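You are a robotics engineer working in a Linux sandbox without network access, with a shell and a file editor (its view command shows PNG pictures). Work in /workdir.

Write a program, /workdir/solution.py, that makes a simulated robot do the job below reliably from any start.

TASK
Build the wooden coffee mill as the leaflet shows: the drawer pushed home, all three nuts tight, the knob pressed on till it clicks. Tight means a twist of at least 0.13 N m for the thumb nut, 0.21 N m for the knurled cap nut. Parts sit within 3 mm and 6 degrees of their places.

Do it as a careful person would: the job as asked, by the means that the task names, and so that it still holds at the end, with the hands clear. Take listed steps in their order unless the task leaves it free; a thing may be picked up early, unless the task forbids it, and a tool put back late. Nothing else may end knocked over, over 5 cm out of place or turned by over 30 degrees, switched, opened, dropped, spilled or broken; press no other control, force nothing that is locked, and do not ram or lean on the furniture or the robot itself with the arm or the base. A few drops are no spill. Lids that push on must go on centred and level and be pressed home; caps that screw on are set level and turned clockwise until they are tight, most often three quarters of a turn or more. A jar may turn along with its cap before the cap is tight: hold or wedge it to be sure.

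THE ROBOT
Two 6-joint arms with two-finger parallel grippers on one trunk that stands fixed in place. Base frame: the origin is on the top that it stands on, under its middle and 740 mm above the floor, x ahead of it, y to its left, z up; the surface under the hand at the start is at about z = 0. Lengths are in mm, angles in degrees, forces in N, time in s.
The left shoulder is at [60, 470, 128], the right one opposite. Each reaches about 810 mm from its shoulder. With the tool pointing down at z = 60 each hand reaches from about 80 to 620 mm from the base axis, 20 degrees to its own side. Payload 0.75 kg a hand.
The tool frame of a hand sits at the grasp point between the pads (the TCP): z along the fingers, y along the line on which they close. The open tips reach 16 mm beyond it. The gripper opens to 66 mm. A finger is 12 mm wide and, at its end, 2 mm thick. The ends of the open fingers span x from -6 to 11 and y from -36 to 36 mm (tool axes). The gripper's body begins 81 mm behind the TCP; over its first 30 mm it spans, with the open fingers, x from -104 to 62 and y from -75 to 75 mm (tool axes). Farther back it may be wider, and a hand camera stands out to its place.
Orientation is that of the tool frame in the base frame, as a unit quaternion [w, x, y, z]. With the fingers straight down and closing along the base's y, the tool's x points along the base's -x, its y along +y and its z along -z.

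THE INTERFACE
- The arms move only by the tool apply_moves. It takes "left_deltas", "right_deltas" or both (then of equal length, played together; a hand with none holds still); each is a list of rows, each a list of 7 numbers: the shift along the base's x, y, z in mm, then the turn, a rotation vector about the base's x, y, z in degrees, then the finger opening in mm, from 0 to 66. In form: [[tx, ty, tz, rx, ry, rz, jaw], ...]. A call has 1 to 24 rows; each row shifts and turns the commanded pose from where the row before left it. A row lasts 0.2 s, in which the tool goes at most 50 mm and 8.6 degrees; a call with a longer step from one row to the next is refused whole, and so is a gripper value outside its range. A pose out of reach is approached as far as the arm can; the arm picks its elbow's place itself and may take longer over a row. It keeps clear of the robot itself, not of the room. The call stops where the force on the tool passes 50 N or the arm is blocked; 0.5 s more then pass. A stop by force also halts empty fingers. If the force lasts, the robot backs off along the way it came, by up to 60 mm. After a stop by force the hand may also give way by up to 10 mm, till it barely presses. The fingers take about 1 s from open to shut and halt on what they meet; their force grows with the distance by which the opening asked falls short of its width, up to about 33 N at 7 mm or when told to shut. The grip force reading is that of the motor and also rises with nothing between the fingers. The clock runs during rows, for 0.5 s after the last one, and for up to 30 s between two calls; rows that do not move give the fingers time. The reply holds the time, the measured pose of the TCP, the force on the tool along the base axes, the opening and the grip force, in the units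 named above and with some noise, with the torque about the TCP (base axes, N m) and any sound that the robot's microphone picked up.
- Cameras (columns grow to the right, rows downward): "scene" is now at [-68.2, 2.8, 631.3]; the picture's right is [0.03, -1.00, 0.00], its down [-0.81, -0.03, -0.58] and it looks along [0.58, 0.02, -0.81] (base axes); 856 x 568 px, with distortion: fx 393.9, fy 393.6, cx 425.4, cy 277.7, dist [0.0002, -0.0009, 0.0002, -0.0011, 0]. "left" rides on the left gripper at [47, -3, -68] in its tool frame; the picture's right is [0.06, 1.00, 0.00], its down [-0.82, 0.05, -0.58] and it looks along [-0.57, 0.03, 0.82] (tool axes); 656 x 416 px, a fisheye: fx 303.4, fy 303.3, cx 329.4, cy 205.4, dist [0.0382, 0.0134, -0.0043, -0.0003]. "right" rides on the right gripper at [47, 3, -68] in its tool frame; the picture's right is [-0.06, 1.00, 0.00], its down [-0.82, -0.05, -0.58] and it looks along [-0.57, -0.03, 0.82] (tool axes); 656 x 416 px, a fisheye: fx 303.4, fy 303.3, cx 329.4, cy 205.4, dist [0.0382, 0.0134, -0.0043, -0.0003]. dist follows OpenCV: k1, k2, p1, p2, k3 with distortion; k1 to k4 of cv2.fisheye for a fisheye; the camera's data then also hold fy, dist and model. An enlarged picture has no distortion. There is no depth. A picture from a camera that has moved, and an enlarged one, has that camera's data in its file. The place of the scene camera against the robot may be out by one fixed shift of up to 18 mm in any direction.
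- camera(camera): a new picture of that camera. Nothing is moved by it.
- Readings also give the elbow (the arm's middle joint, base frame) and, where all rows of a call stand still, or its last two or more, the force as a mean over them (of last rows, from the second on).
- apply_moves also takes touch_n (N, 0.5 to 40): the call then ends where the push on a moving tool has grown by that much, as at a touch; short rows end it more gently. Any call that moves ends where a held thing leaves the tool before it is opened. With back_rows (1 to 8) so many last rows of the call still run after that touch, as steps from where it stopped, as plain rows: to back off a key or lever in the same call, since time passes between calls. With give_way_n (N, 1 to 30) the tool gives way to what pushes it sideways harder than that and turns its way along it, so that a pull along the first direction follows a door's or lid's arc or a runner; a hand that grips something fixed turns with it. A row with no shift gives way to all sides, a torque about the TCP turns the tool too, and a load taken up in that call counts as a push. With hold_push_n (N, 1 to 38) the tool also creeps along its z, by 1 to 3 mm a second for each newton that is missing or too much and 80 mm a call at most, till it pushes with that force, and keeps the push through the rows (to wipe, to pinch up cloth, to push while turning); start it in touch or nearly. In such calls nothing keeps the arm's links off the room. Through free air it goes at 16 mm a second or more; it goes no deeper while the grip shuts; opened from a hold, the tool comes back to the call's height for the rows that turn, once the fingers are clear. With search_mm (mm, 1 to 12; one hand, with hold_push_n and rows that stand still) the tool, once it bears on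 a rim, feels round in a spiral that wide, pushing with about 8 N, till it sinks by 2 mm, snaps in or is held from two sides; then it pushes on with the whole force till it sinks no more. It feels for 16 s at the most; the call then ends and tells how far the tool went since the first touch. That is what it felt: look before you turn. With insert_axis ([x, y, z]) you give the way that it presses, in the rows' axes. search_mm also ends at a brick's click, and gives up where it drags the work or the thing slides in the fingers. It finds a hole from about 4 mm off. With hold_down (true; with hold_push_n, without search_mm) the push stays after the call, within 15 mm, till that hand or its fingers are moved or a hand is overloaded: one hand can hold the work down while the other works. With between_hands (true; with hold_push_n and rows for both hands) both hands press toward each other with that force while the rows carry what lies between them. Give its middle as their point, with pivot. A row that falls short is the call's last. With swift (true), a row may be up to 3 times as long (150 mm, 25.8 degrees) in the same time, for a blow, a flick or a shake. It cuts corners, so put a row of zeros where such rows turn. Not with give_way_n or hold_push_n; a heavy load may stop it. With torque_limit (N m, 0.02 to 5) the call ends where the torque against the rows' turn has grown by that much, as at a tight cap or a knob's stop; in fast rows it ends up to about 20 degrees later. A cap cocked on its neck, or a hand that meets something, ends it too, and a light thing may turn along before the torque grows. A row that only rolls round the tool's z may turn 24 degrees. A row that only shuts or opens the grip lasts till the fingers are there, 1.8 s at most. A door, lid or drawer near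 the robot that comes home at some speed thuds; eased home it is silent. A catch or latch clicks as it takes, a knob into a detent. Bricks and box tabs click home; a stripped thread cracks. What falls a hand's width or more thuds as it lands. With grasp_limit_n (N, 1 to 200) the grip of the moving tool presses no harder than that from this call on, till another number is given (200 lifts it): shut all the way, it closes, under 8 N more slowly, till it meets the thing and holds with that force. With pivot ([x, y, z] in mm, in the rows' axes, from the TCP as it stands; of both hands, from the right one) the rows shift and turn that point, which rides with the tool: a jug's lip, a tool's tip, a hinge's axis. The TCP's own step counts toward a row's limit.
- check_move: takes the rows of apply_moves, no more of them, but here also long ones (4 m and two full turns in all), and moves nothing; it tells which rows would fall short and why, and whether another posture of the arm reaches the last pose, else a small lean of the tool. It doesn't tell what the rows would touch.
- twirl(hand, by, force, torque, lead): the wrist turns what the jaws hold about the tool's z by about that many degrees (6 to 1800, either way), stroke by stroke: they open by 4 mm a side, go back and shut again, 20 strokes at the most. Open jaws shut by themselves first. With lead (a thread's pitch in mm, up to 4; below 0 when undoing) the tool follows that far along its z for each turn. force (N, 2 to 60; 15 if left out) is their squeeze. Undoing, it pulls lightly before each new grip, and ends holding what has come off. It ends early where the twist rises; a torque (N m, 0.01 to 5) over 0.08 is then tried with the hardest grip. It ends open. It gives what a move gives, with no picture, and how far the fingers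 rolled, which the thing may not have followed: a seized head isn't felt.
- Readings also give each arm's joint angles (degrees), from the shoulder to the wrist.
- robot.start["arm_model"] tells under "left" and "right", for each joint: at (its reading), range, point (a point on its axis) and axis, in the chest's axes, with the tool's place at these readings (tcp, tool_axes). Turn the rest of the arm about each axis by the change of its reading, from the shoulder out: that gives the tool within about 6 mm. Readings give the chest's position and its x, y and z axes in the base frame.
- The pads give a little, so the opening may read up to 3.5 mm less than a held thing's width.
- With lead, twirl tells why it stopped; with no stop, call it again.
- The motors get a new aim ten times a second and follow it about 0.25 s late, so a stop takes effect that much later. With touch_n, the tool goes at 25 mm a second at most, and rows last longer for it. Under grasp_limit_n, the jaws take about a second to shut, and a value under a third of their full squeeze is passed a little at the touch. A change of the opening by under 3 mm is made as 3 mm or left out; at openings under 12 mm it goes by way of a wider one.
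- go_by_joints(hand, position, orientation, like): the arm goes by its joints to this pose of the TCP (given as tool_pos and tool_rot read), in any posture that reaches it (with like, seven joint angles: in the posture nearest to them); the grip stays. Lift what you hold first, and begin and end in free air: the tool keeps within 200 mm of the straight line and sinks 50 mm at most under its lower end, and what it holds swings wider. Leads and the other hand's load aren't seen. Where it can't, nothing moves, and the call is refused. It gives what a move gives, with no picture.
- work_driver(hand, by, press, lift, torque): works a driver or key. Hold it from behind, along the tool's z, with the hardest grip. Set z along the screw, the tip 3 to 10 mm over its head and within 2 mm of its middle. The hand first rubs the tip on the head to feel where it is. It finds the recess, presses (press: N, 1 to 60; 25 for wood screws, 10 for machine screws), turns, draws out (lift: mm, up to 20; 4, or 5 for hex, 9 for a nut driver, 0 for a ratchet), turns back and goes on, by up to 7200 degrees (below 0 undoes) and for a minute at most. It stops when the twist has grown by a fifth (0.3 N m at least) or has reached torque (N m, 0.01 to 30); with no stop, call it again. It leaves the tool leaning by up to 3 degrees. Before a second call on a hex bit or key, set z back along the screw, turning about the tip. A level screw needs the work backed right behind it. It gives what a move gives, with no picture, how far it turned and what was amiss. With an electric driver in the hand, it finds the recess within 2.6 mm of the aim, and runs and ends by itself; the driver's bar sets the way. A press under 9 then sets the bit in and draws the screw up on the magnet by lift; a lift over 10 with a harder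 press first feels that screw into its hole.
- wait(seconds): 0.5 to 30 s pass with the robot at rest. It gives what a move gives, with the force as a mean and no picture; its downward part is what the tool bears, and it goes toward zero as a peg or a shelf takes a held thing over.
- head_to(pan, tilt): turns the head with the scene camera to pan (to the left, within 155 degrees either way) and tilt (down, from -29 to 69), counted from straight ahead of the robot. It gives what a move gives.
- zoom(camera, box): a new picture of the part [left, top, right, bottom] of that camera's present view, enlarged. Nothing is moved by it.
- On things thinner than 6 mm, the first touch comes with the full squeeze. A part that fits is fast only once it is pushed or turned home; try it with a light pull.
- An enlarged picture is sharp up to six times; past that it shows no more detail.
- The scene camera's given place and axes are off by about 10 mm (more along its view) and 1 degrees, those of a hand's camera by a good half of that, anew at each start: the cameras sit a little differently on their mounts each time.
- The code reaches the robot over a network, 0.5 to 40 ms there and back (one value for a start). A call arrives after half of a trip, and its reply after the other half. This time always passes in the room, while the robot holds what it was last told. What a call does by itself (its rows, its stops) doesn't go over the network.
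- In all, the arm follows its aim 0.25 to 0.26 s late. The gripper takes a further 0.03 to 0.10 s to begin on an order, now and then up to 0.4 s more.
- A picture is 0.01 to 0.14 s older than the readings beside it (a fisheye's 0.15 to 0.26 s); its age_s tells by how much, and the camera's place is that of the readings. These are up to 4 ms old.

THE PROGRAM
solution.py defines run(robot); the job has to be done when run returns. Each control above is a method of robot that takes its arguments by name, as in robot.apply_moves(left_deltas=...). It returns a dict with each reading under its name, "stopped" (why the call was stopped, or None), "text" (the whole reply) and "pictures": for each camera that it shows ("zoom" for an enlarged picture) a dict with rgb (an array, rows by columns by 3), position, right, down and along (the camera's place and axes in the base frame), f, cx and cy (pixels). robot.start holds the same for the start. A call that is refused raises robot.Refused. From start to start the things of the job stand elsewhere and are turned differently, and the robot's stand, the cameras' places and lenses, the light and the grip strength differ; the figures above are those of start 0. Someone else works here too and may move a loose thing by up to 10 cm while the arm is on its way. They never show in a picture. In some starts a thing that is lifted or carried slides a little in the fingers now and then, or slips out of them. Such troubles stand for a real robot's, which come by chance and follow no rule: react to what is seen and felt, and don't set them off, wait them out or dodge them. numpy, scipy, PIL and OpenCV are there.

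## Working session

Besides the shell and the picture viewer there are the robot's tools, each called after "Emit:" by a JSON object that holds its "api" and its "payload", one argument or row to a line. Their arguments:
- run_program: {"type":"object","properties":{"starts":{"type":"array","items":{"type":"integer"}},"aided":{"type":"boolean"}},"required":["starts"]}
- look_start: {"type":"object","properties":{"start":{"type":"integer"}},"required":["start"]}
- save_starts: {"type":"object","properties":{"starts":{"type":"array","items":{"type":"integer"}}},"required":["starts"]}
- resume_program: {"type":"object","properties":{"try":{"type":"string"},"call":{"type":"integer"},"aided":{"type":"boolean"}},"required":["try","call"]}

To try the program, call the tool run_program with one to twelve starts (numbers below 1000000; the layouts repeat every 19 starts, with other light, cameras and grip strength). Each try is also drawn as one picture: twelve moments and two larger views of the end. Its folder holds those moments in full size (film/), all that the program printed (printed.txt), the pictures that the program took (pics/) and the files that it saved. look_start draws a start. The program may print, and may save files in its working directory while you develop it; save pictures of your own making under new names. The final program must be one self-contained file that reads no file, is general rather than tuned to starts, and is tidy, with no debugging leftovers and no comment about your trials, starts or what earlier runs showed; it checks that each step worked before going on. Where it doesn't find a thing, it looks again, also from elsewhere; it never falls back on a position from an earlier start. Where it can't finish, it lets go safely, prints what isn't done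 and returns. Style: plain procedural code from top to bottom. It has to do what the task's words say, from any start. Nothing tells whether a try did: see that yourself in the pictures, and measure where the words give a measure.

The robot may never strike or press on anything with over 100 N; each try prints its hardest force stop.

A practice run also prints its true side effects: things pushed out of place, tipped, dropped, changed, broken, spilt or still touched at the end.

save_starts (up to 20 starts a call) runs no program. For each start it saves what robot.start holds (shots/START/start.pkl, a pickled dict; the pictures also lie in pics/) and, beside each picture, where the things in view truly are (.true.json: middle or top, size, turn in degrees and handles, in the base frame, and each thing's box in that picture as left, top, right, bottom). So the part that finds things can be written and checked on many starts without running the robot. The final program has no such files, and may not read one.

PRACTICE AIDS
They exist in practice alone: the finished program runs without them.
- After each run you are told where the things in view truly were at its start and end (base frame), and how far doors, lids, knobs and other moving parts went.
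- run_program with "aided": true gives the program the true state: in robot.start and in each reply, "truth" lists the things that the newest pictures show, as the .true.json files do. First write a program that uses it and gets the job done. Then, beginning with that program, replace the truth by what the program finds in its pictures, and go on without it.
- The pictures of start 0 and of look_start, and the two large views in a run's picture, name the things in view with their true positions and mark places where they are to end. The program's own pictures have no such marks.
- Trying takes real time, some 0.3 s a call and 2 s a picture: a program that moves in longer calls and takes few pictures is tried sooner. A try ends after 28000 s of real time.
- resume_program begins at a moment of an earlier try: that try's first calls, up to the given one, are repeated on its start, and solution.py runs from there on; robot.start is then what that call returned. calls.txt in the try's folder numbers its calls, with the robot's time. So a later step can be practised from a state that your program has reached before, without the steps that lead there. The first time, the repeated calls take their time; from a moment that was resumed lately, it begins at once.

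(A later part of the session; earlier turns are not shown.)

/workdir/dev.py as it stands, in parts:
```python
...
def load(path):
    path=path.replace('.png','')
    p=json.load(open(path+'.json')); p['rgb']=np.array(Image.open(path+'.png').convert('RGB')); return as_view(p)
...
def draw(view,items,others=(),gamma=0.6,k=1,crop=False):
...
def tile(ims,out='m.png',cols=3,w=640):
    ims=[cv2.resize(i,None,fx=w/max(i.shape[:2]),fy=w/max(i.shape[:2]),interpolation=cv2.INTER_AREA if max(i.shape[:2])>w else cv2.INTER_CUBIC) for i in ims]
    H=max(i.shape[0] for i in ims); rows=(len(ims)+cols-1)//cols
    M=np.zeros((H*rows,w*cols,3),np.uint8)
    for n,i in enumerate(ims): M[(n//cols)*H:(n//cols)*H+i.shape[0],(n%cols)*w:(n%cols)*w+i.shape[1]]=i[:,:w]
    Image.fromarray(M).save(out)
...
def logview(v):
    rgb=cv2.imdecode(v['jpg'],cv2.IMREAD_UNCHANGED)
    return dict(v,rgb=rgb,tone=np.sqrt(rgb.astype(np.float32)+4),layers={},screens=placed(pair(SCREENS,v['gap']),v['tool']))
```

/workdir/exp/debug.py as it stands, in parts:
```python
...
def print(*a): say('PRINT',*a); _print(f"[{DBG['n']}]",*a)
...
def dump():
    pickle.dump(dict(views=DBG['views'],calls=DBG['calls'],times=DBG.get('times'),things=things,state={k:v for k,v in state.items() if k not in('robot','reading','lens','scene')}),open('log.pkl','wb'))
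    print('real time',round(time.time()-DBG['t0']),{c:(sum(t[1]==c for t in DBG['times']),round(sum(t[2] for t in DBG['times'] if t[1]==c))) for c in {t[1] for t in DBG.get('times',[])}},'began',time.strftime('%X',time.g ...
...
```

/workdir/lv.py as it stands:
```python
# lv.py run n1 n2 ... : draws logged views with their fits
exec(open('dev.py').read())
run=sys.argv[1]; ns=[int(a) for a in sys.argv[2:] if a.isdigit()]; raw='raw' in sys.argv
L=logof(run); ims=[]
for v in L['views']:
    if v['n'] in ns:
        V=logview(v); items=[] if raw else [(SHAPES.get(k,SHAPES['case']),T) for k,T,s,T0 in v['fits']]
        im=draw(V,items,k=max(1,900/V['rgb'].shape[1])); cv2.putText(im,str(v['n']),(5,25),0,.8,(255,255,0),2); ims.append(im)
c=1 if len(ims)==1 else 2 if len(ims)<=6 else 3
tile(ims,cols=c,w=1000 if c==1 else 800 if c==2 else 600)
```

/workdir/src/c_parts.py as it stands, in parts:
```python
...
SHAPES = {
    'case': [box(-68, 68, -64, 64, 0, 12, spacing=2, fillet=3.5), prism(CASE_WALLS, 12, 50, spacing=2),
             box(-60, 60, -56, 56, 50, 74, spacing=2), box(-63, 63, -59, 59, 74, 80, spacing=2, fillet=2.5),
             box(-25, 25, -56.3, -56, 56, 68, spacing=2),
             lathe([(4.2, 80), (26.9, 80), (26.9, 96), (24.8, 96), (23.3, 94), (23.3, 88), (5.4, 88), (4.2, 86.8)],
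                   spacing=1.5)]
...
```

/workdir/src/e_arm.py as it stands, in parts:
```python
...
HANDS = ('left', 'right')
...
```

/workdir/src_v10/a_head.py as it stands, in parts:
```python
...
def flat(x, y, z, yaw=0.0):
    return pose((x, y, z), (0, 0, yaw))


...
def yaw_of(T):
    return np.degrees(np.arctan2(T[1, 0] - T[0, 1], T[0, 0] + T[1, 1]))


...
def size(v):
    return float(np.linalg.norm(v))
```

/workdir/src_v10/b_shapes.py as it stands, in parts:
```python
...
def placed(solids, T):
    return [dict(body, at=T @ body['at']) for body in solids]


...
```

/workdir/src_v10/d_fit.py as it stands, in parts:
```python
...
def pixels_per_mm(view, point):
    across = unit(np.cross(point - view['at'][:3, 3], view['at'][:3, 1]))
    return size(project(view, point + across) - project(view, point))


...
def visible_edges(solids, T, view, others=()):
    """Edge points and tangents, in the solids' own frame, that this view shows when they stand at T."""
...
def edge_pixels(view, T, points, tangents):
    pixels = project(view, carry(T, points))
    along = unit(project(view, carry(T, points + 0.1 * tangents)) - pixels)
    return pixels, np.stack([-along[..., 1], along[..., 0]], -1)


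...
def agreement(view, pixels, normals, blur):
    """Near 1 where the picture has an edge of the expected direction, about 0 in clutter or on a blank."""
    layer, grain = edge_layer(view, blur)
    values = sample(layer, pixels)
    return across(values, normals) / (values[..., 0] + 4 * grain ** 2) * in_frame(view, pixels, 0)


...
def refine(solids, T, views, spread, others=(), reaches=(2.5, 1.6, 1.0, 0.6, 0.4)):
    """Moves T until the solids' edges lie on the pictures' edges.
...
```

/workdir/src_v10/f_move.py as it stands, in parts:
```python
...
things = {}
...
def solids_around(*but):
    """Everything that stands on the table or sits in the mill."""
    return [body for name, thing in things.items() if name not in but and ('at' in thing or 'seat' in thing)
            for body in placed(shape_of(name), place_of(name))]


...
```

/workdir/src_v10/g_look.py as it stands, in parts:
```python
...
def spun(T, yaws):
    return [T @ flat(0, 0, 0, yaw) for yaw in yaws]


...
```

```bash
cd /workdir && cat src/g_look.py
```

```text
# ---------------------------------------------------------------- looking with the hands' cameras, and calibration

FAIR, ENOUGH, SURE = 0.155, 0.2, 0.29  # shares of a thing's edges found in a picture
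ON_TABLE = (30, 30, 3, 0.6, 0.6, 20)  # how far a thing's six freedoms may lie from what is believed of it


def zoom_in(whole, points, margin):
    """An enlarged picture that takes in these points and so many mm around them."""
    height, width = whole['rgb'].shape[:2]
    pixels = np.clip(project(whole, points), 0, [width, height])
    half = np.ptp(pixels, axis=0) / 2 + margin * pixels_per_mm(whole, points.mean(0))
    half = np.maximum(half, width / 13)
    middle = (pixels.min(0) + pixels.max(0)) / 2
    corners = np.clip([middle - half, middle + half], 0, [width, height])
    picture = ask('zoom', camera=whole['camera'], box=[int(v) for v in corners.ravel()])['pictures']['zoom']
    return dict(as_view(picture), at=whole['at'], screens=whole['screens'])


def hand_view(hand, points=None, margin=10.0):
    """A picture from the hand's camera: enlarged on these points if they need less than the whole of it."""
    known = dict(camera=hand, at=tool_now(hand) @ state['mount'][hand],
                 screens=placed(pair(SCREENS, reading(hand, 'finger_gap')), tool_now(hand)))
    whole = dict(state['lens'][hand], **known)
    if points is None or np.ptp(np.clip(project(whole, points), 0, whole['rgb'].shape[1::-1]), axis=0).max() > 380:
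        return dict(as_view(ask('camera', camera=hand)['pictures'][hand]), **known)
    return zoom_in(whole, points, margin)


def shifts_that_fit(solids, T, view, within, others, level):
    """The poses, shifted across the view by up to so many mm, at which the edges agree best with the picture.

    They keep their height if they are to stay level, or else their distance from the camera.
    """
    points, tangents = visible_edges(solids, T, view, others)
    if len(points) < 20:
        return []
    centre = carry(T, points.mean(0))
    scale = pixels_per_mm(view, centre)
    blur = max(within / 25, size(points.std(0)) / 35, 0.3, 1 / scale)
    pixels, normals = edge_pixels(view, T, *(a[::len(points) // 200 + 1] for a in (points, tangents)))
    steps = np.arange(-within, within + 0.01, 1.5 * blur) * scale
    grid = np.stack(np.meshgrid(steps, steps), -1)
    score = agreement(view, pixels + grid[:, :, None], normals, blur * scale).mean(-1)
    peaks = np.argwhere(score == ndimage.maximum_filter(score, 5))
    peaks = peaks[np.argsort(-score[tuple(peaks.T)])][:3]
    rays = rays_through(view, project(view, centre) + grid[tuple(peaks.T)])
    sight = centre - view['at'][:3, 3]
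    rays *= sight[2] / rays[:, 2:] if level and rays[:, 2].max() < -0.4 else size(sight)
    return [(score[tuple(peak)], pose(ray - sight) @ T, blur) for peak, ray in zip(peaks, rays)]


def spun(T, yaws):
    return [T @ flat(0, 0, 0, yaw) for yaw in yaws]


def surest(fits):
    return max(fits, key=lambda fit: fit[1])


def fit_near(solids, poses, view, within, spread, others=()):
    """The best fitting pose within so many mm of one of these, and its share of edges found."""
    level = spread[0] > 3 * spread[2]
    starts = [start for T in poses for start in shifts_that_fit(solids, T, view, within, others, level)]
    starts.sort(key=lambda start: -start[0])
    starts = [(start, wide * blur) for score, start, blur in starts[:4] if score > 0.7 * starts[0][0] for wide in (3, 1.3)]
    fits = []
    for start, reach in starts + [(poses[0], 1.2)]:
        fine = max(0.3, 2.5 / pixels_per_mm(view, start[:3, 3]))
        fits.append(refine(solids, start, [view], spread, others, np.geomspace(max(reach, fine), fine, 5)))
    return surest(fits)


def fit_among(solids, poses, view, blur, spread, others=()):
    """The best fitting pose near one of these, which lie about twice the blur apart, and its share of edges found."""
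    scale, scores = pixels_per_mm(view, poses[0][:3, 3]), []
    for T in poses:
        points, tangents = visible_edges(solids, T, view, others)
        scores.append(agreement(view, *edge_pixels(view, T, points, tangents), blur * scale).sum() / (len(points) + 60)
                      if len(points) else 0)
    fine = max(0.3, 2.5 / scale)
    reaches = np.geomspace(max(2 * blur, fine), fine, 5)
    return surest(refine(solids, poses[i], [view], spread, others, reaches) for i in np.argsort(scores)[-4:])


def calibrate_mount(hand, picture):
    """Finds where the hand's camera truly sits, from how it sees the open fingers."""
    state['lens'][hand] = whole = as_view(picture)
    whole['at'] = inv(arm_pose(hand, angles_now(hand))) @ whole['at']
    edges = [straight_edge(*((ends + Y * reading(hand, 'finger_gap') / 2) * [1, side, 1]), X, -X, 0, 0.7)
             for ends in FINGER_EDGES for side in (-1, 1)]
    fingers = [dict(plain(box(0, 1, 0, 1, 900, 901)), edges=np.vstack(edges))]
    points, tangents = (a[::4] for a in visible_edges(fingers, np.eye(4), whole))
    shifts = np.stack(np.meshgrid(*[np.arange(-18, 18.1, 1.5)] * 3), -1).reshape(-1, 1, 3)
    score = agreement(whole, *edge_pixels(whole, np.eye(4), points + shifts, tangents), 2.8).mean(1)
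    spread = (20, 20, 20, 1, 1, 1)
    fits = [refine(fingers, pose(shifts[i, 0]), [whole], spread, (), (3, 2, 1.3, 0.8, 0.6)) for i in np.argsort(-score)[:4]]
    T = surest(fits)[0]
    close = dict(as_view(ask('zoom', camera=hand, box=[165, 86, 495, 416])['pictures']['zoom']), at=whole['at'])
    T = refine(fingers, T, [whole, close], spread, (), (0.8, 0.5, 0.4))[0]
    state['mount'][hand] = inv(T) @ whole['at']


def look_poses(hand, point, far, count, pitches, suits):
    """Free and reachable poses, as unlike each other as can be, from which the hand's camera sees this point."""
    toward = bearing(point - state['shoulder'][hand])
    poses = []
    for farther in (0, 60, 120):
        seen = state['mount'][hand][:3, 3] + (far + farther) * unit([-0.33, 0, 1])
        for pitch in pitches:
            for yaw in (0, -40, 40, -85, 85):
                for lean in (0, -15, 15):
                    poses.append(pointing(point, toward + yaw, pitch) @ pose(turn=(lean, 0, 0)) @ pose(-seen))
    poses = np.array(poses)
    angles = angles_for(hand, poses)
    good = within_reach(angles) & (angles[:, 2] > 35)
    good[good] = clearance(hand_solids(66), poses[good], obstacles(hand), 45.0) > 44
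    good &= forearm_room(hand, poses, obstacles(hand), 30.0) > 29
    good[good] = [suits(eye) for eye in (poses[good] @ state['mount'][hand])[:, :3, 3]]
    poses, angles, chosen = poses[good], angles[good] * [2, 1, 1, 1, 1, 0.4], [0]
    while len(chosen) < min(count, len(poses)):
        chosen.append(np.linalg.norm(angles[:, None] - angles[chosen], axis=-1).min(1).argmax())
    return poses[chosen] if len(poses) else []


def lookouts(point, far=220, count=3, pitches=(0, 15, 30, 45), hand=None, suits=lambda eye: True):
    """Takes a hand, by default the nearer, to one pose after another from which its camera sees this point."""
    for hand in [hand] if hand else [nearer_hand(point), other(nearer_hand(point))]:
        park(other(hand))
        for T in look_poses(hand, point, far, count, pitches, suits):
            try:
                travel(hand, T)
            except Failed:
                continue
            if state['jaw'][hand] < 66:
                set_jaw(hand, 66)
            yield hand
            count -= 1
        if not count:
            return


def solve_offsets(sightings):
    """The joints' offsets and the case's place that best explain all the sightings of the case."""
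    def misses(x):
        offsets = dict(zip(HANDS, x[:18].reshape(2, 9)))
        errors = np.array([arm_pose(hand, angles, offsets[hand]) @ seen for hand, angles, seen in sightings])
        errors = inv(flat(x[18], x[19], 80, x[20])) @ errors @ pose(80 * Z)
        return np.r_[(x[:18].reshape(2, 9) / [2, 2, 2, 2, 2, 2, 2, 2, 10]).ravel(), errors[:, :3, 3].ravel() / 0.6,
                     Rotation.from_matrix(errors[:, :3, :3]).as_rotvec(degrees=True).ravel() / 0.15]

    case = place_of('case')
    first = np.r_[state['offsets']['left'], state['offsets']['right'], case[:2, 3], yaw_of(case)]
    x = optimize.least_squares(misses, first, loss='soft_l1', max_nfev=40).x
    state['offsets'] = dict(zip(HANDS, x[:18].reshape(2, 9)))
    note_place('case', at=flat(x[18], x[19], 0, x[20]))


def shows_front(view, at):
    """How much speaks for the drawer's opening being where it would be with the case at this pose."""
    points, tangents = visible_edges(SHAPES['case'], at, view)
    front = (np.abs(points[:, 0]) < 32) & (points[:, 1] < 0) & (np.abs(points[:, 2] - 42) < 28)
    pixels, normals = edge_pixels(view, at, points[front], tangents[front])
    return (agreement(view, pixels, normals, 0.8 * pixels_per_mm(view, at[:3, 3])) - 0.55).sum()


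def calibrate_arms():
    """Looks at the case from several sides, and learns from that where its front is and how the readings are off."""
    sightings, front = [], 0.0
    for hand in HANDS:
        seen = 0
        for _ in lookouts(carry(place_of('case'), 70 * Z), 230, 7, hand=hand):
            view = hand_view(hand, dots_of('case'), 15 if seen else 45)
            at, share = fit_near(SHAPES['case'], spun(place_of('case'), [0] if seen else [0, -6, 6]), view,
                                 25 if seen else 70, (30, 30, 30, 5, 5, 5), solids_around('case') + ROBOT)
            if share > ENOUGH:
                seen += 1
                front += shows_front(view, at) - shows_front(view, at @ flat(0, 0, 0, 180))
                sightings.append((hand, angles_now(hand), inv(tool_now(hand)) @ at))
                solve_offsets(sightings)
        if seen < 2:
            raise Failed(f'the {hand} hand does not get to see the case')
    if front < 0:
        note_place('case', at=place_of('case') @ flat(0, 0, 0, 180))
```

```bash
cd /workdir && python3 lv.py 35_26 188 190 193 200 && echo ok; ls runs/035_start19 | head -40 | tr '\n' ' '; du -sh runs/* | sort -h | tail -5
```

```text
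ok
calls.txt cp167.pkl cp202.pkl cp243.pkl cp288.pkl cp328.pkl cp461.pkl cp587.pkl cp629.pkl cp666.pkl cp705.pkl cp827.pkl cp88.pkl cp950.pkl cp951.pkl film film.png log.pkl log.txt pics printed.txt solution.py 835M	runs/032_start12
957M	runs/032_start8
961M	runs/032_start13
1.3G	runs/034_start16
1.4G	runs/034_start5
```

View /workdir/m.png

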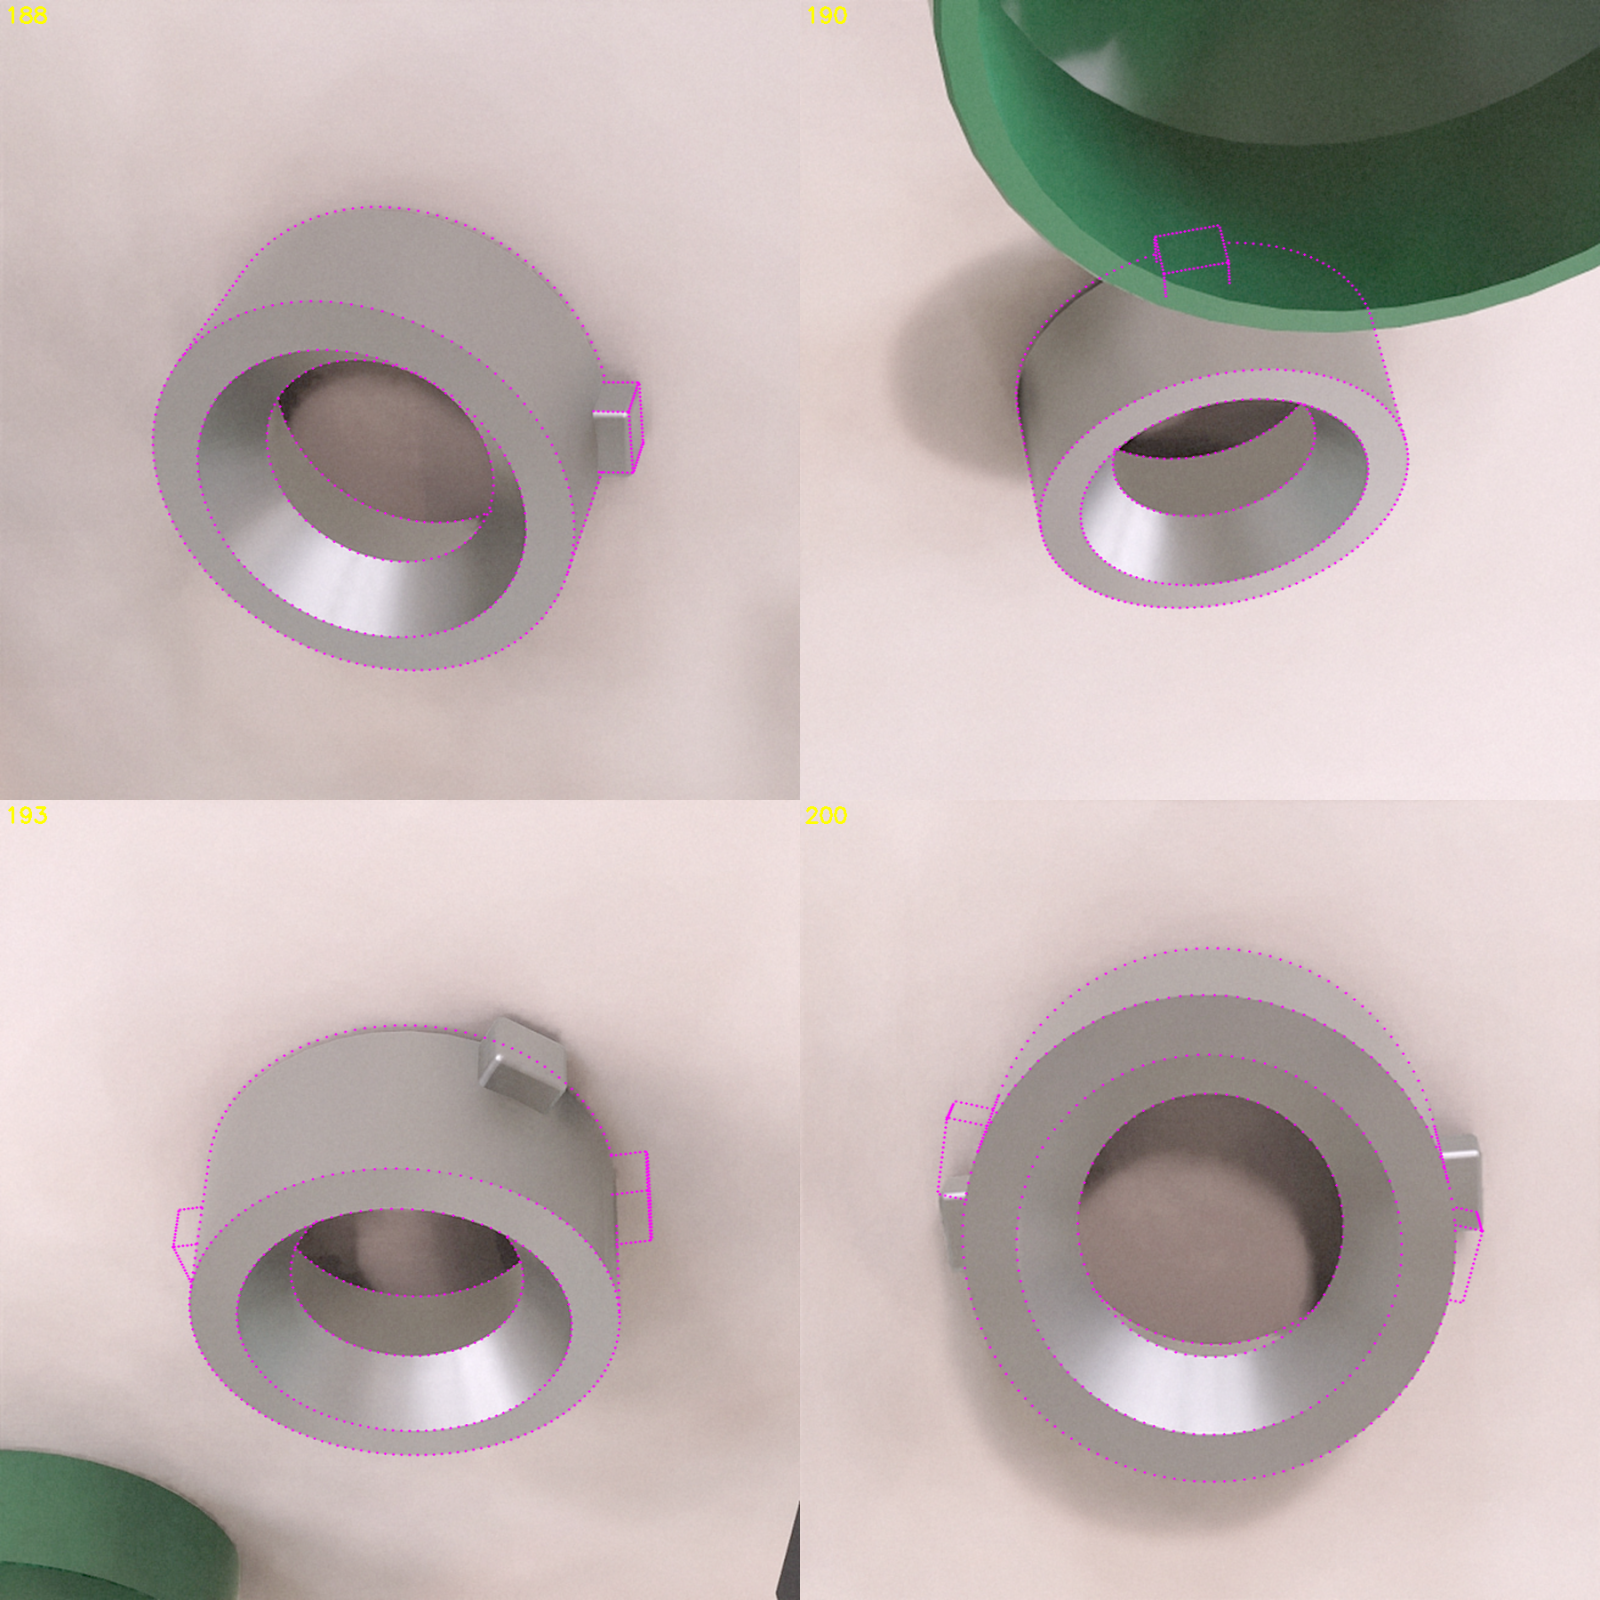

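```bash
cd /workdir && for d in runs/02* runs/03[0-3]*; do rm -f $d/cp*.pkl; done; du -sh runs; cat dev.py; cat src/d_fit.py | sed -n 1,140p; ls shots | tr '\n' ' '; ls shots/7 shots/7/pics
```

```text
20G	runs
import json,pickle,glob,sys,time
from PIL import Image
for f in sorted(glob.glob('/workdir/src/*.py')): exec(compile(open(f).read(),f,'exec'))
np.set_printoptions(precision=2,suppress=True,linewidth=200)
def load(path):
    path=path.replace('.png','')
    p=json.load(open(path+'.json')); p['rgb']=np.array(Image.open(path+'.png').convert('RGB')); return as_view(p)
def rp(run,n):
    return load(glob.glob(f'/workdir/runs/{run:03d}_*/pics/{n:03d}_*.png')[0])
def draw(view,items,others=(),gamma=0.6,k=1,crop=False):
    im=(255*(view['rgb']/255.)**gamma).astype(np.uint8)
    im=cv2.resize(im,None,fx=k,fy=k,interpolation=cv2.INTER_CUBIC); allp=[]
    for j,(solids,T) in enumerate(items):
        oth=list(others)+[s for i,(ss,TT) in enumerate(items) if i!=j for s in placed(ss,TT)]
        P,Tn=visible_edges(solids,T,view,oth)
        for u in (project(view,carry(T,P))+.5)*k-.5:
            cv2.circle(im,(int(u[0]*16),int(u[1]*16)),14,[(255,0,255),(0,255,255),(255,0,0),(0,255,0)][j%4],-1,cv2.LINE_AA,4); allp.append(u)
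    if crop and allp:
        a=np.maximum(np.min(allp,0)-25,0).astype(int);b=(np.max(allp,0)+25).astype(int); im=im[a[1]:b[1],a[0]:b[0]]
    return im
def tile(ims,out='m.png',cols=3,w=640):
    ims=[cv2.resize(i,None,fx=w/max(i.shape[:2]),fy=w/max(i.shape[:2]),interpolation=cv2.INTER_AREA if max(i.shape[:2])>w else cv2.INTER_CUBIC) for i in ims]
    H=max(i.shape[0] for i in ims); rows=(len(ims)+cols-1)//cols
    M=np.zeros((H*rows,w*cols,3),np.uint8)
    for n,i in enumerate(ims): M[(n//cols)*H:(n//cols)*H+i.shape[0],(n%cols)*w:(n%cols)*w+i.shape[1]]=i[:,:w]
    Image.fromarray(M).save(out)
def shift_search(solids,T,view,mm,blur_mm=0.6,others=(),top=4):
    P,Tn=visible_edges(solids,T,view,others)
    sc=pixels_per_mm(view,carry(T,P.mean(0))); st=max(1,len(P)//250); px,nm=edge_pixels(view,T,P[::st],Tn[::st])
    g=np.arange(-mm,mm+.01,blur_mm*1.5)*sc
    G=np.stack(np.meshgrid(g,g),-1)
    s=agreement(view,px[None,None]+G[:,:,None],nm,blur_mm*sc).mean(-1)
    pk=np.argwhere(s==ndimage.maximum_filter(s,5)); pk=pk[np.argsort(-s[tuple(pk.T)])][:top]
    c=carry(T,P.mean(0)); out=[]
    for i,j in pk:
        a=view['at']; d=carry(inv(a),c); d2=d+np.r_[G[i,j]/view['f']*d[2],0]
        w=np.cross(unit(d),unit(d2)); out.append(a@pose(turn=np.degrees(w))@inv(a)@T)
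    return out
def locate(solids,T,view,mm=25,blur=0.8,spread=(20,20,20,4,4,4)):
    r=[(*refine(solids,c,[view],spread,reaches=(5,3,2,1.2,.7,.4)),0) for c in shift_search(solids,T,view,mm,blur)]
    return max(r,key=lambda x:x[1])
def fitshape(make,par,free,obs,reaches=(2,1.2,.8,.5,.4,.3),sig=3.):
    """obs: list of [views,T]; joint fit of shape and poses"""
    par=dict(par); p0=dict(par); n=len(free)
    for reach in reaches:
      for it in range(2):
        base=make(par); pert=[make(dict(par,**{k:par[k]+1e-3})) for k in free]
        H=np.zeros((n+6*len(obs),)*2); g=np.zeros(len(H)); data=[]
        for o,(views,T) in enumerate(obs):
          for v in views:
            eye=carry(inv(T),v['at'][:3,3]); Cn,P,Tn,sh=edge_points(base,eye)
            k=sh&in_frame(v,project(v,carry(T,P)))&~hidden(base,Cn,eye)
            px,nm=edge_pixels(v,T,P[k],Tn[k]); sc=pixels_per_mm(v,carry(T,P[k].mean(0)))
            m,w=nearest_edges(v,px,nm,reach*sc); J=np.zeros((k.sum(),len(H)))
            for i,s in enumerate(pert):
                Q=edge_points(s,eye)[1]
                if len(Q)==len(P): J[:,i]=np.clip(((project(v,carry(T,Q[k]))-px)*nm).sum(1)/1e-3,-2*sc,2*sc)
            for i,s in enumerate(np.eye(6)): J[:,n+6*o+i]=((project(v,carry(nudge(T,.01*s),P[k]))-px)*nm).sum(1)/.01
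            data.append((J,m,w,np.full(len(m),max(reach*sc,3)/3)))
        J,m,w,wd=[np.concatenate(x) for x in zip(*data)]
        pr=np.r_[np.full(n,1/sig**2),np.tile([.01,.01,.01,.05,.05,.05],len(obs))]; x=np.zeros(len(H))
        for _ in range(4):
            t=w/(1+((m-J@x)/wd)**2)**2/(2*wd)**2; H=(J.T*t)@J+np.diag(pr)
            x=np.linalg.solve(H,(J.T*t)@m+pr*np.r_[[p0[k]-par[k] for k in free],np.zeros(6*len(obs))])
        for i,k in enumerate(free): par[k]+=x[i]
        for o in range(len(obs)): obs[o][1]=nudge(obs[o][1],x[n+6*o:n+6*o+6])
    sd=np.sqrt(np.diag(np.linalg.inv(H)))
    print(' '.join(f'{k}={par[k]:.2f}({sd[i]:.2f})' for i,k in enumerate(free)))
    return par
def rundir(run):
    r,_,s=str(run).partition('_'); return glob.glob(f'/workdir/runs/{int(r):03d}_start{s or "*"}')[0]
def logof(run): return pickle.load(open(rundir(run)+'/log.pkl','rb'))
def zooms(run): return sorted(glob.glob(f'/workdir/runs/{run:03d}_*/pics/*_zoom.png'),key=lambda s:int(s.split('/')[-1].split('_')[0]))
def logview(v):
    rgb=cv2.imdecode(v['jpg'],cv2.IMREAD_UNCHANGED)
    return dict(v,rgb=rgb,tone=np.sqrt(rgb.astype(np.float32)+4),layers={},screens=placed(pair(SCREENS,v['gap']),v['tool']))

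# ---------------------------------------------------------------- pictures, and fitting solids to their edges

def as_view(picture):
    """A picture with its camera. 'at' is the camera's pose: x to the right, y down, z along the view."""
    at = pose(picture['position'])
    at[:3, :3] = Rotation.from_matrix(np.array([picture[k] for k in ('right', 'down', 'along')]).T).as_matrix()
    rgb = np.asarray(picture['rgb'])
    return dict(at=at, rgb=rgb, tone=np.sqrt(rgb.astype(np.float32) + 4), f=picture['f'],
                centre=np.array([picture['cx'], picture['cy']]), layers={}, screens=[],
                fisheye=picture['dist'] if picture.get('model') == 'fisheye' else None)


def project(view, points):
    p = carry(inv(view['at']), points)
    if view['fisheye'] is None:
        return p[..., :2] / np.maximum(p[..., 2:], 1e-3) * view['f'] + view['centre']
    r = np.hypot(p[..., :1], p[..., 1:2]) + 1e-9
    a = np.minimum(np.arctan2(r, p[..., 2:]), 1.5)
    return p[..., :2] / r * a * np.polyval(list(view['fisheye'])[::-1] + [1], a * a) * view['f'] + view['centre']


def rays_through(view, pixels):
    """The directions in which these pixels look."""
    p = (np.asarray(pixels, float) - view['centre']) / view['f']
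    if view['fisheye'] is not None:
        a = r = np.linalg.norm(p, axis=-1, keepdims=True) + 1e-9
        for _ in range(5):
            a = r / np.polyval(list(view['fisheye'])[::-1] + [1], a * a)
        p = p / r * np.tan(np.minimum(a, 1.5))
    return unit(np.concatenate([p, np.ones_like(p[..., :1])], -1)) @ view['at'][:3, :3].T


def in_frame(view, pixels, margin=3):
    height, width = view['rgb'].shape[:2]
    inside = (pixels > margin).all(-1) & (pixels < np.array([width, height]) - 1 - margin).all(-1)
    if view['fisheye'] is not None:
        inside &= np.linalg.norm(pixels - view['centre'], axis=-1) < 335
    return inside


def pixels_per_mm(view, point):
    across = unit(np.cross(point - view['at'][:3, 3], view['at'][:3, 1]))
    return size(project(view, point + across) - project(view, point))


def sample(image, pixels):
    """The image's values at these places."""
    places = pixels.reshape(-1, 2).astype(np.float32)
    padded = np.zeros((len(places) // 1024 + 1, 1024, 2), np.float32)
    padded.reshape(-1, 2)[:len(places)] = places
    values = cv2.remap(image, padded, None, cv2.INTER_LINEAR, borderMode=cv2.BORDER_REPLICATE)
    return values.reshape(padded.size // 2, -1)[:len(places)].reshape(pixels.shape[:-1] + image.shape[2:])


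def edge_layer(view, blur):
    """Per pixel, at this blur: the edge's strength and its doubled direction, and the strength of mere grain."""
    blur = 2 ** (round(2 * np.log2(max(blur, 1.0))) / 2)
    if blur not in view['layers']:
        soft = cv2.GaussianBlur(view['tone'], (0, 0), blur)
        gx, gy = (cv2.Sobel(soft, cv2.CV_32F, dx, 1 - dx, ksize=1) * (blur * 1.25) for dx in (1, 0))
        xx, yy, xy = (gx * gx).mean(2), (gy * gy).mean(2), (gx * gy).mean(2)
        grain = max(0.12, 3.0 * float(np.sqrt(np.percentile((xx + yy)[::3, ::3], 35))))
        view['layers'][blur] = np.dstack([xx + yy, xx - yy, 2 * xy]), grain
    return view['layers'][blur]


def visible_edges(solids, T, view, others=()):
    """Edge points and tangents, in the solids' own frame, that this view shows when they stand at T."""
    eye = view['at'][:3, 3]
    corners, points, tangents, shows = edge_points(solids, carry(inv(T), eye))
    keep = np.flatnonzero(shows & in_frame(view, project(view, carry(T, points))))
    keep = keep[~hidden(placed(solids, T) + list(others) + view['screens'], carry(T, corners[keep]), eye)]
    return points[keep], tangents[keep]


def edge_pixels(view, T, points, tangents):
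    pixels = project(view, carry(T, points))
    along = unit(project(view, carry(T, points + 0.1 * tangents)) - pixels)
    return pixels, np.stack([-along[..., 1], along[..., 0]], -1)


def across(values, normals):
    """From edge_layer's values: the squared strength across the normals less that along the edge."""
    nx, ny = normals[..., 0], normals[..., 1]
    return values[..., 1] * (nx * nx - ny * ny) + values[..., 2] * 2 * nx * ny


def agreement(view, pixels, normals, blur):
    """Near 1 where the picture has an edge of the expected direction, about 0 in clutter or on a blank."""
    layer, grain = edge_layer(view, blur)
    values = sample(layer, pixels)
    return across(values, normals) / (values[..., 0] + 4 * grain ** 2) * in_frame(view, pixels, 0)


def nearest_edges(view, pixels, normals, reach):
    """How far along each normal the likeliest edge lies, and how much it counts."""
    layer, grain = edge_layer(view, reach / 6)
    steps = np.linspace(-1, 1, 25) * max(reach, 3.0)
    values = sample(layer, pixels[:, None] + steps[:, None] * normals[:, None])
    strength = np.sqrt(np.maximum(across(values, normals[:, None]), 0))
    before, middle, after = strength[:, :-2], strength[:, 1:-1], strength[:, 2:]
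    clear = middle ** 2 / (values[:, 1:-1, 0] + grain ** 2)
    merit = ((middle >= before) & (middle > after)) * clear * middle ** 0.3 * np.exp(-2 * (steps[1:-1] / steps[-1]) ** 2)
    pick = np.arange(len(pixels)), merit.argmax(1)
    between = (after[pick] - before[pick]) / (2 * (2 * middle[pick] - before[pick] - after[pick]) + 1e-9)
    weight = (merit[pick] > 0) * clear[pick] ** 2 * middle[pick] / (middle[pick] + 3 * grain)
    return steps[1:-1][pick[1]] + np.clip(between, -1, 1) * (steps[1] - steps[0]), weight


def refine(solids, T, views, spread, others=(), reaches=(2.5, 1.6, 1.0, 0.6, 0.4)):
    """Moves T until the solids' edges lie on the pictures' edges.

    spread says how far each of the six freedoms may lie from T; reaches are the search widths in mm.
    Returns the pose and the share of edge points that found an edge; it is low if those all run one way.
    """
    guess, stiff = T, np.diag(1 / np.array(spread, float) ** 2)
    for reach in reaches:
        edges = [visible_edges(solids, T, view, others) for view in views]
        for _ in range(3):
            found = []
            for view, (points, tangents) in zip(views, edges):
                if len(points):
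                    scale = pixels_per_mm(view, carry(T, points.mean(0)))
                    pixels, normals = edge_pixels(view, T, points, tangents)
                    miss, weight = nearest_edges(view, pixels, normals, reach * scale)
                    moved = [project(view, carry(nudge(T, 0.01 * step), points)) - pixels for step in np.eye(6)]
                    found.append(((np.array(moved) * normals).sum(2).T / 0.01, miss, weight,
                                  np.full(len(miss), max(reach * scale, 3.0) / 3), normals))
            if not found:
                return T, 0.0
            rows, misses, weights, widths, normals = map(np.concatenate, zip(*found))
            step = np.zeros(6)
            for _ in range(4):
                trust = weights / (1 + ((misses - rows @ step) / widths) ** 2) ** 2
                weighted = rows.T * trust / (2 * widths) ** 2
                step = np.linalg.solve(weighted @ rows + stiff, weighted @ misses + stiff @ gap(T, guess))
            T = nudge(T, step)
    return T, np.sqrt(abs(np.linalg.det(normals.T * trust @ normals)) / max(np.linalg.det(normals.T @ normals), 100))

0 1 10 1007 1008 1009 1010 1011 1012 1013 1014 1015 1016 1017 1018 1019 1020 1021 1022 1023 1024 1025 11 12 13 14 15 16 17 18 2 3 4 5 6 7 8 9 shots/7:
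pics
start.pkl

shots/7/pics:
000_left.json
000_left.png
000_left.true.json
000_right.json
000_right.png
000_right.true.json
000_scene.json
000_scene.png
000_scene.true.json
```

```bash
cd /workdir && cat > an40.py <<'E'
from dev import *
import re,os
# collect ring views (on the table, before first grasp) with true yaw
out=[]
for d in sorted(glob.glob('runs/03[245]_start*')):
    if not os.path.exists(d+'/log.pkl'): continue
    s=int(d.split('start')[1]); tr=None
    for f in glob.glob(f'shots/{s%19}/pics/*.true.json'):
        j=json.load(open(f)); j=j if isinstance(j,list) else j.get('things',j)
        for t in j:
            if t['name']=='ring burr': tr=t
    if tr is None: print(d,'no truth'); continue
    L=pickle.load(open(d+'/log.pkl','rb'))
    for v in L['views']:
        for kind,T,share,T0 in v['fits'][-1:]:
            if kind=='ring' and v['hand'] in HANDS and 'at' in v['things'].get('ring',{}) and size(T[:2,3]-np.array(tr['centre'][:2]))<12 and share>.16:
                out.append((d[5:],v,T,share,tr['yaw']))
    print(d,len(out))
pickle.dump(out,open('rings.pkl','wb'))
E
python3 an40.py | tail -40; grep -n "ring" src/c_parts.py src/h_plan.py src/j_seat.py src/h_zfind.py | grep -v "bearing" | cut -c1-200
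```

```text
runs/032_start1 0
runs/032_start11 2
runs/032_start12 4
runs/032_start13 6
runs/032_start14 6
runs/032_start3 8
runs/032_start4 10
runs/032_start5 10
runs/032_start6 10
runs/032_start7 14
runs/032_start8 16
runs/032_start9 18
runs/034_start1 22
runs/034_start10 26
runs/034_start11 30
runs/034_start14 34
runs/034_start15 38
runs/034_start16 52
runs/034_start17 56
runs/034_start18 60
runs/034_start4 64
runs/034_start5 68
runs/034_start6 72
runs/034_start9 76
runs/035_start19 80
runs/035_start20 84
runs/035_start21 88
runs/035_start22 92
runs/035_start23 96
runs/035_start24 100
runs/035_start25 104
runs/035_start26 135
runs/035_start27 139
runs/035_start28 143
runs/035_start31 147
runs/035_start32 151
src/c_parts.py:31:    'ring': [lathe([(16, 0), (22.95, 0), (22.95, 18.9), (17.95, 18.9), (12.75, 11.85)])]
src/h_plan.py:22:    'ring': grips(45.9, [(0, 0, 9.5, 0)], ROUND, PITCHES + LYING)
src/h_plan.py:36:PERIOD = {'case': 360, 'drawer': 360, 'crank': 360, 'ring': 180, 'bridge': 180, 'shaft': 60}  # the rest are round
src/h_plan.py:112:    """The cheapest way to bring a thing from a place to one of the goals: its cost, hand, grip, width and goal.
src/j_seat.py:10:    'ring': ('case', flat(0, 0, 88), (114, 18)),
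src/j_seat.py:120:    """The best way to bring a part from this place into the mill."""
src/j_seat.py:173:        if name == 'ring':
src/j_seat.py:184:        raise Failed(f'no grip brings the {name} into the mill')
src/j_seat.py:234:ENGAGED = {'shaft': 3, 'ring': 3, 'hopper': 8, 'bridge': 10, 'collar': 12, 'wheel': 4, 'crank': 5, 'knob': 11}
src/h_zfind.py:7:         'knob': (-0.95, 0.3, 0.25), 'ring': STEEL, 'shaft': STEEL, 'block': (-0.2, 0.07, 0.28), 'cap nut': STEEL}
src/h_zfind.py:9:         'knob': [83, 0, 180], 'ring': [0, 90, 180], 'shaft': [0, 96], 'cap nut': [0, 90, 180], 'thumb nut': [0, 90],
```

```bash
cd /workdir && cat > an41.py <<'E'
from dev import *
R=pickle.load(open('rings.pkl','rb'))
body,*lugs=SHAPES['ring']
yaws=np.arange(-90,90,1.5)
res=[]
for d,v,T,share,ty in R:
    view=logview(v); things.clear(); things.update(v['things'])
    for t in things.values():
        if 'held' in t: t.pop('held')
    try: oth=solids_around('ring')
    except Exception: oth=[]
    at=T@flat(0,0,0,ty-yaw_of(T))
    free=refine([body],at,[view],(3,3,3,3,3,.01),oth,(1,.6,.4,.3))[0]
    rec={}
    for key,A in (('fix',at),('free',free)):
        others=placed([body],A)+oth; sc=pixels_per_mm(view,A[:3,3]); rows=[]
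        for U in spun(A,yaws):
            p,t=visible_edges(lugs,U,view,others)
            rows.append([len(p)]+[agreement(view,*edge_pixels(view,U,p,t),b*sc).sum() if len(p) else 0 for b in(.2,.33,.5)])
        rec[key]=np.array(rows)
    res.append((d,v['n'],rec))
pickle.dump(res,open('rings2.pkl','wb'))
E
time python3 an41.py
cat > an42.py <<'E'
import pickle,numpy as np
res=pickle.load(open('rings2.pkl','rb')); yaws=np.arange(-90,90,1.5); near=abs(yaws)<=4.5; far=abs(yaws)>9
for key in('fix','free'):
  for b in(1,2,3):
    for off in(.1,.2,.3):
        g=[];w=[]
        for d,n,rec in res:
            r=rec[key]; s=(r[:,b]-off*r[:,0])/np.sqrt(r[:,0]+40); g.append(s[near].max()); w.append(s[far].max())
        g=np.array(g);w=np.array(w)
        print(key,b,off,'true pct',np.percentile(g,[5,10,25,50]).round(1),'wrong',np.percentile(w,[50,90,100]).round(1),'errors',(w>g).sum(),'with bias',(w>g+.5).sum())
E
python3 an42.py
```

```text
fix 1 0.1 true pct [0.  1.6 2.4 3.1] wrong [0.7 1.4 3.1] errors 11 with bias 9
fix 1 0.2 true pct [0.  0.8 1.7 2.3] wrong [-0.1  0.9  2.1] errors 11 with bias 9
fix 1 0.3 true pct [0.  0.1 1.  1.5] wrong [-0.9  0.   1.1] errors 11 with bias 9
fix 2 0.1 true pct [0.  1.3 2.2 3. ] wrong [0.9 2.  3.4] errors 14 with bias 11
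fix 2 0.2 true pct [0.  0.6 1.5 2.3] wrong [0.3 1.2 2.4] errors 14 with bias 11
fix 2 0.3 true pct [0.  0.  0.8 1.6] wrong [-0.4  0.5  1.5] errors 13 with bias 11
fix 3 0.1 true pct [0.  0.9 1.8 2.5] wrong [1.2 2.1 3.6] errors 20 with bias 15
fix 3 0.2 true pct [0.  0.3 1.1 1.7] wrong [0.4 1.3 2.6] errors 21 with bias 14
fix 3 0.3 true pct [-0.4 -0.1  0.4  1. ] wrong [-0.4  0.7  1.7] errors 20 with bias 13
free 1 0.1 true pct [0.  1.5 2.4 3. ] wrong [0.7 1.4 3. ] errors 12 with bias 9
free 1 0.2 true pct [0.  0.9 1.7 2.3] wrong [-0.1  0.9  2.1] errors 11 with bias 9
free 1 0.3 true pct [0.  0.1 1.  1.5] wrong [-0.9  0.   1.1] errors 11 with bias 9
free 2 0.1 true pct [0.  1.3 2.3 2.9] wrong [1.  1.9 3.4] errors 14 with bias 11
free 2 0.2 true pct [0.  0.6 1.5 2.3] wrong [0.3 1.2 2.4] errors 14 with bias 11
free 2 0.3 true pct [0.  0.  0.8 1.6] wrong [-0.5  0.4  1.4] errors 13 with bias 11
free 3 0.1 true pct [0.  0.9 1.8 2.5] wrong [1.2 2.1 3.6] errors 20 with bias 14
free 3 0.2 true pct [0.  0.3 1.1 1.7] wrong [0.4 1.3 2.6] errors 21 with bias 14
free 3 0.3 true pct [-0.4 -0.1  0.4  1. ] wrong [-0.4  0.7  1.7] errors 20 with bias 13
real	1m47.213s
user	1m46.499s
sys	0m0.896s
```

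```bash
cd /workdir && cat >> an42.py <<'E'
for d,n,rec in res:
    r=rec['fix']; s=(r[:,1]-.25*r[:,0])/np.sqrt(r[:,0]+40)
    if s[far].max()>s[near].max()-.7: print(d,n,'true %.1f (n %d)'%(s[near].max(),r[60,0]),'wrong %.1f at %.0f'%(s[far].max(),yaws[far][s[far].argmax()]))
E
python3 an42.py | tail -n +19
```

```text
032_start7 273 true 1.5 (n 78) wrong 1.0 at -15
032_start7 291 true 0.2 (n 59) wrong -0.0 at 15
032_start7 293 true -0.0 (n 51) wrong 0.2 at 16
035_start22 313 true 0.0 (n 0) wrong 1.0 at -10
035_start26 190 true 0.0 (n 0) wrong 0.8 at -51
035_start26 193 true 0.1 (n 80) wrong 0.1 at -15
035_start26 204 true 0.0 (n 0) wrong 0.8 at -51
035_start26 218 true 0.0 (n 1) wrong 1.1 at -51
035_start26 220 true 0.7 (n 80) wrong 0.3 at 16
035_start26 231 true 0.0 (n 0) wrong 0.8 at -51
035_start26 245 true 0.0 (n 0) wrong 1.0 at -51
035_start26 258 true 0.0 (n 0) wrong 1.1 at -51
035_start26 272 true 0.0 (n 0) wrong 1.1 at -51
035_start26 286 true 0.0 (n 1) wrong 0.8 at -51
```

```bash
cd /workdir && cat > an41.py <<'E'
from dev import *
R=pickle.load(open('rings.pkl','rb'))
body,*lugs=SHAPES['ring']
yaws=np.arange(-90,90,1.5)
res=[]; ims=[]
G=np.stack(np.meshgrid([-1,0,1],[-1,0,1]),-1).reshape(-1,1,2)
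for d,v,T,share,ty in R:
    view=logview(v); things.clear(); things.update(v['things'])
    for t in things.values():
        if 'held' in t: t.pop('held')
    try: oth=solids_around('ring')
    except Exception: oth=[]
    A=T@flat(0,0,0,ty-yaw_of(T))
    rec={'fix':[],'free':[]}
    others=placed([body],A)+oth; sc=pixels_per_mm(view,A[:3,3])
    for U in spun(A,yaws):
        p,t=visible_edges(lugs,U,view,others)
        if len(p): px,nm=edge_pixels(view,U,p,t)
        for key,k in(('fix',.3),('free',.5)):
            rec[key].append([len(p)]+[agreement(view,px+G*k*sc,nm,b*sc).sum(1).max() if len(p) else 0 for b in(.14,.2,.33)])
    res.append((d,v['n'],{k:np.array(r) for k,r in rec.items()}))
    if (d,v['n']) in[('035_start26',193),('035_start26',220),('032_start7',293),('032_start7',291)]: ims.append(draw(view,[(SHAPES['ring'],A)],crop=True))
pickle.dump(res,open('rings2.pkl','wb')); tile(ims,cols=2,w=600)
E
python3 an41.py && python3 an42.py
```

```text
fix 1 0.1 true pct [0.  1.7 2.5 3.2] wrong [0.6 1.3 2.7] errors 9 with bias 9
fix 1 0.2 true pct [0.  1.  1.8 2.4] wrong [-0.1  0.9  1.7] errors 9 with bias 9
fix 1 0.3 true pct [0.  0.3 1.1 1.7] wrong [-0.9 -0.   1. ] errors 9 with bias 9
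fix 2 0.1 true pct [0.  2.2 2.8 3.4] wrong [0.9 1.6 3.1] errors 10 with bias 9
fix 2 0.2 true pct [0.  1.4 2.1 2.6] wrong [0.2 1.  2.1] errors 9 with bias 9
fix 2 0.3 true pct [0.  0.7 1.4 1.9] wrong [-0.6  0.2  1.1] errors 9 with bias 9
fix 3 0.1 true pct [0.  2.1 2.8 3.5] wrong [1.2 2.2 3.4] errors 11 with bias 9
fix 3 0.2 true pct [0.  1.3 2.1 2.7] wrong [0.5 1.4 2.4] errors 11 with bias 9
fix 3 0.3 true pct [0.  0.6 1.3 2. ] wrong [-0.3  0.7  1.5] errors 11 with bias 9
free 1 0.1 true pct [0.  1.8 2.5 3.1] wrong [0.7 1.3 2.7] errors 9 with bias 9
free 1 0.2 true pct [0.  1.2 1.7 2.4] wrong [-0.   0.9  1.7] errors 9 with bias 9
free 1 0.3 true pct [0.  0.5 1.1 1.6] wrong [-0.8 -0.   1. ] errors 9 with bias 9
free 2 0.1 true pct [0.  1.9 2.7 3.3] wrong [0.9 1.6 3.1] errors 10 with bias 9
free 2 0.2 true pct [0.  1.2 2.  2.6] wrong [0.2 1.  2.1] errors 10 with bias 9
free 2 0.3 true pct [0.  0.7 1.3 1.8] wrong [-0.6  0.4  1.1] errors 9 with bias 9
free 3 0.1 true pct [0.  2.  2.7 3.5] wrong [1.2 2.3 3.4] errors 10 with bias 9
free 3 0.2 true pct [0.  1.4 2.  2.7] wrong [0.6 1.4 2.4] errors 10 with bias 9
free 3 0.3 true pct [0.  0.7 1.3 2. ] wrong [-0.2  0.7  1.5] errors 10 with bias 9
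032_start7 293 true 0.4 (n 51) wrong -0.1 at 15
035_start22 313 true 0.0 (n 0) wrong 1.0 at -10
035_start26 190 true 0.0 (n 0) wrong 0.8 at -51
035_start26 204 true 0.0 (n 0) wrong 0.8 at -51
035_start26 218 true 0.0 (n 1) wrong 1.1 at -51
035_start26 231 true 0.0 (n 0) wrong 0.8 at -51
035_start26 245 true 0.0 (n 0) wrong 1.1 at -51
035_start26 258 true 0.0 (n 0) wrong 1.1 at -51
035_start26 272 true 0.0 (n 0) wrong 1.1 at -51
035_start26 286 true 0.0 (n 1) wrong 0.9 at -51
```

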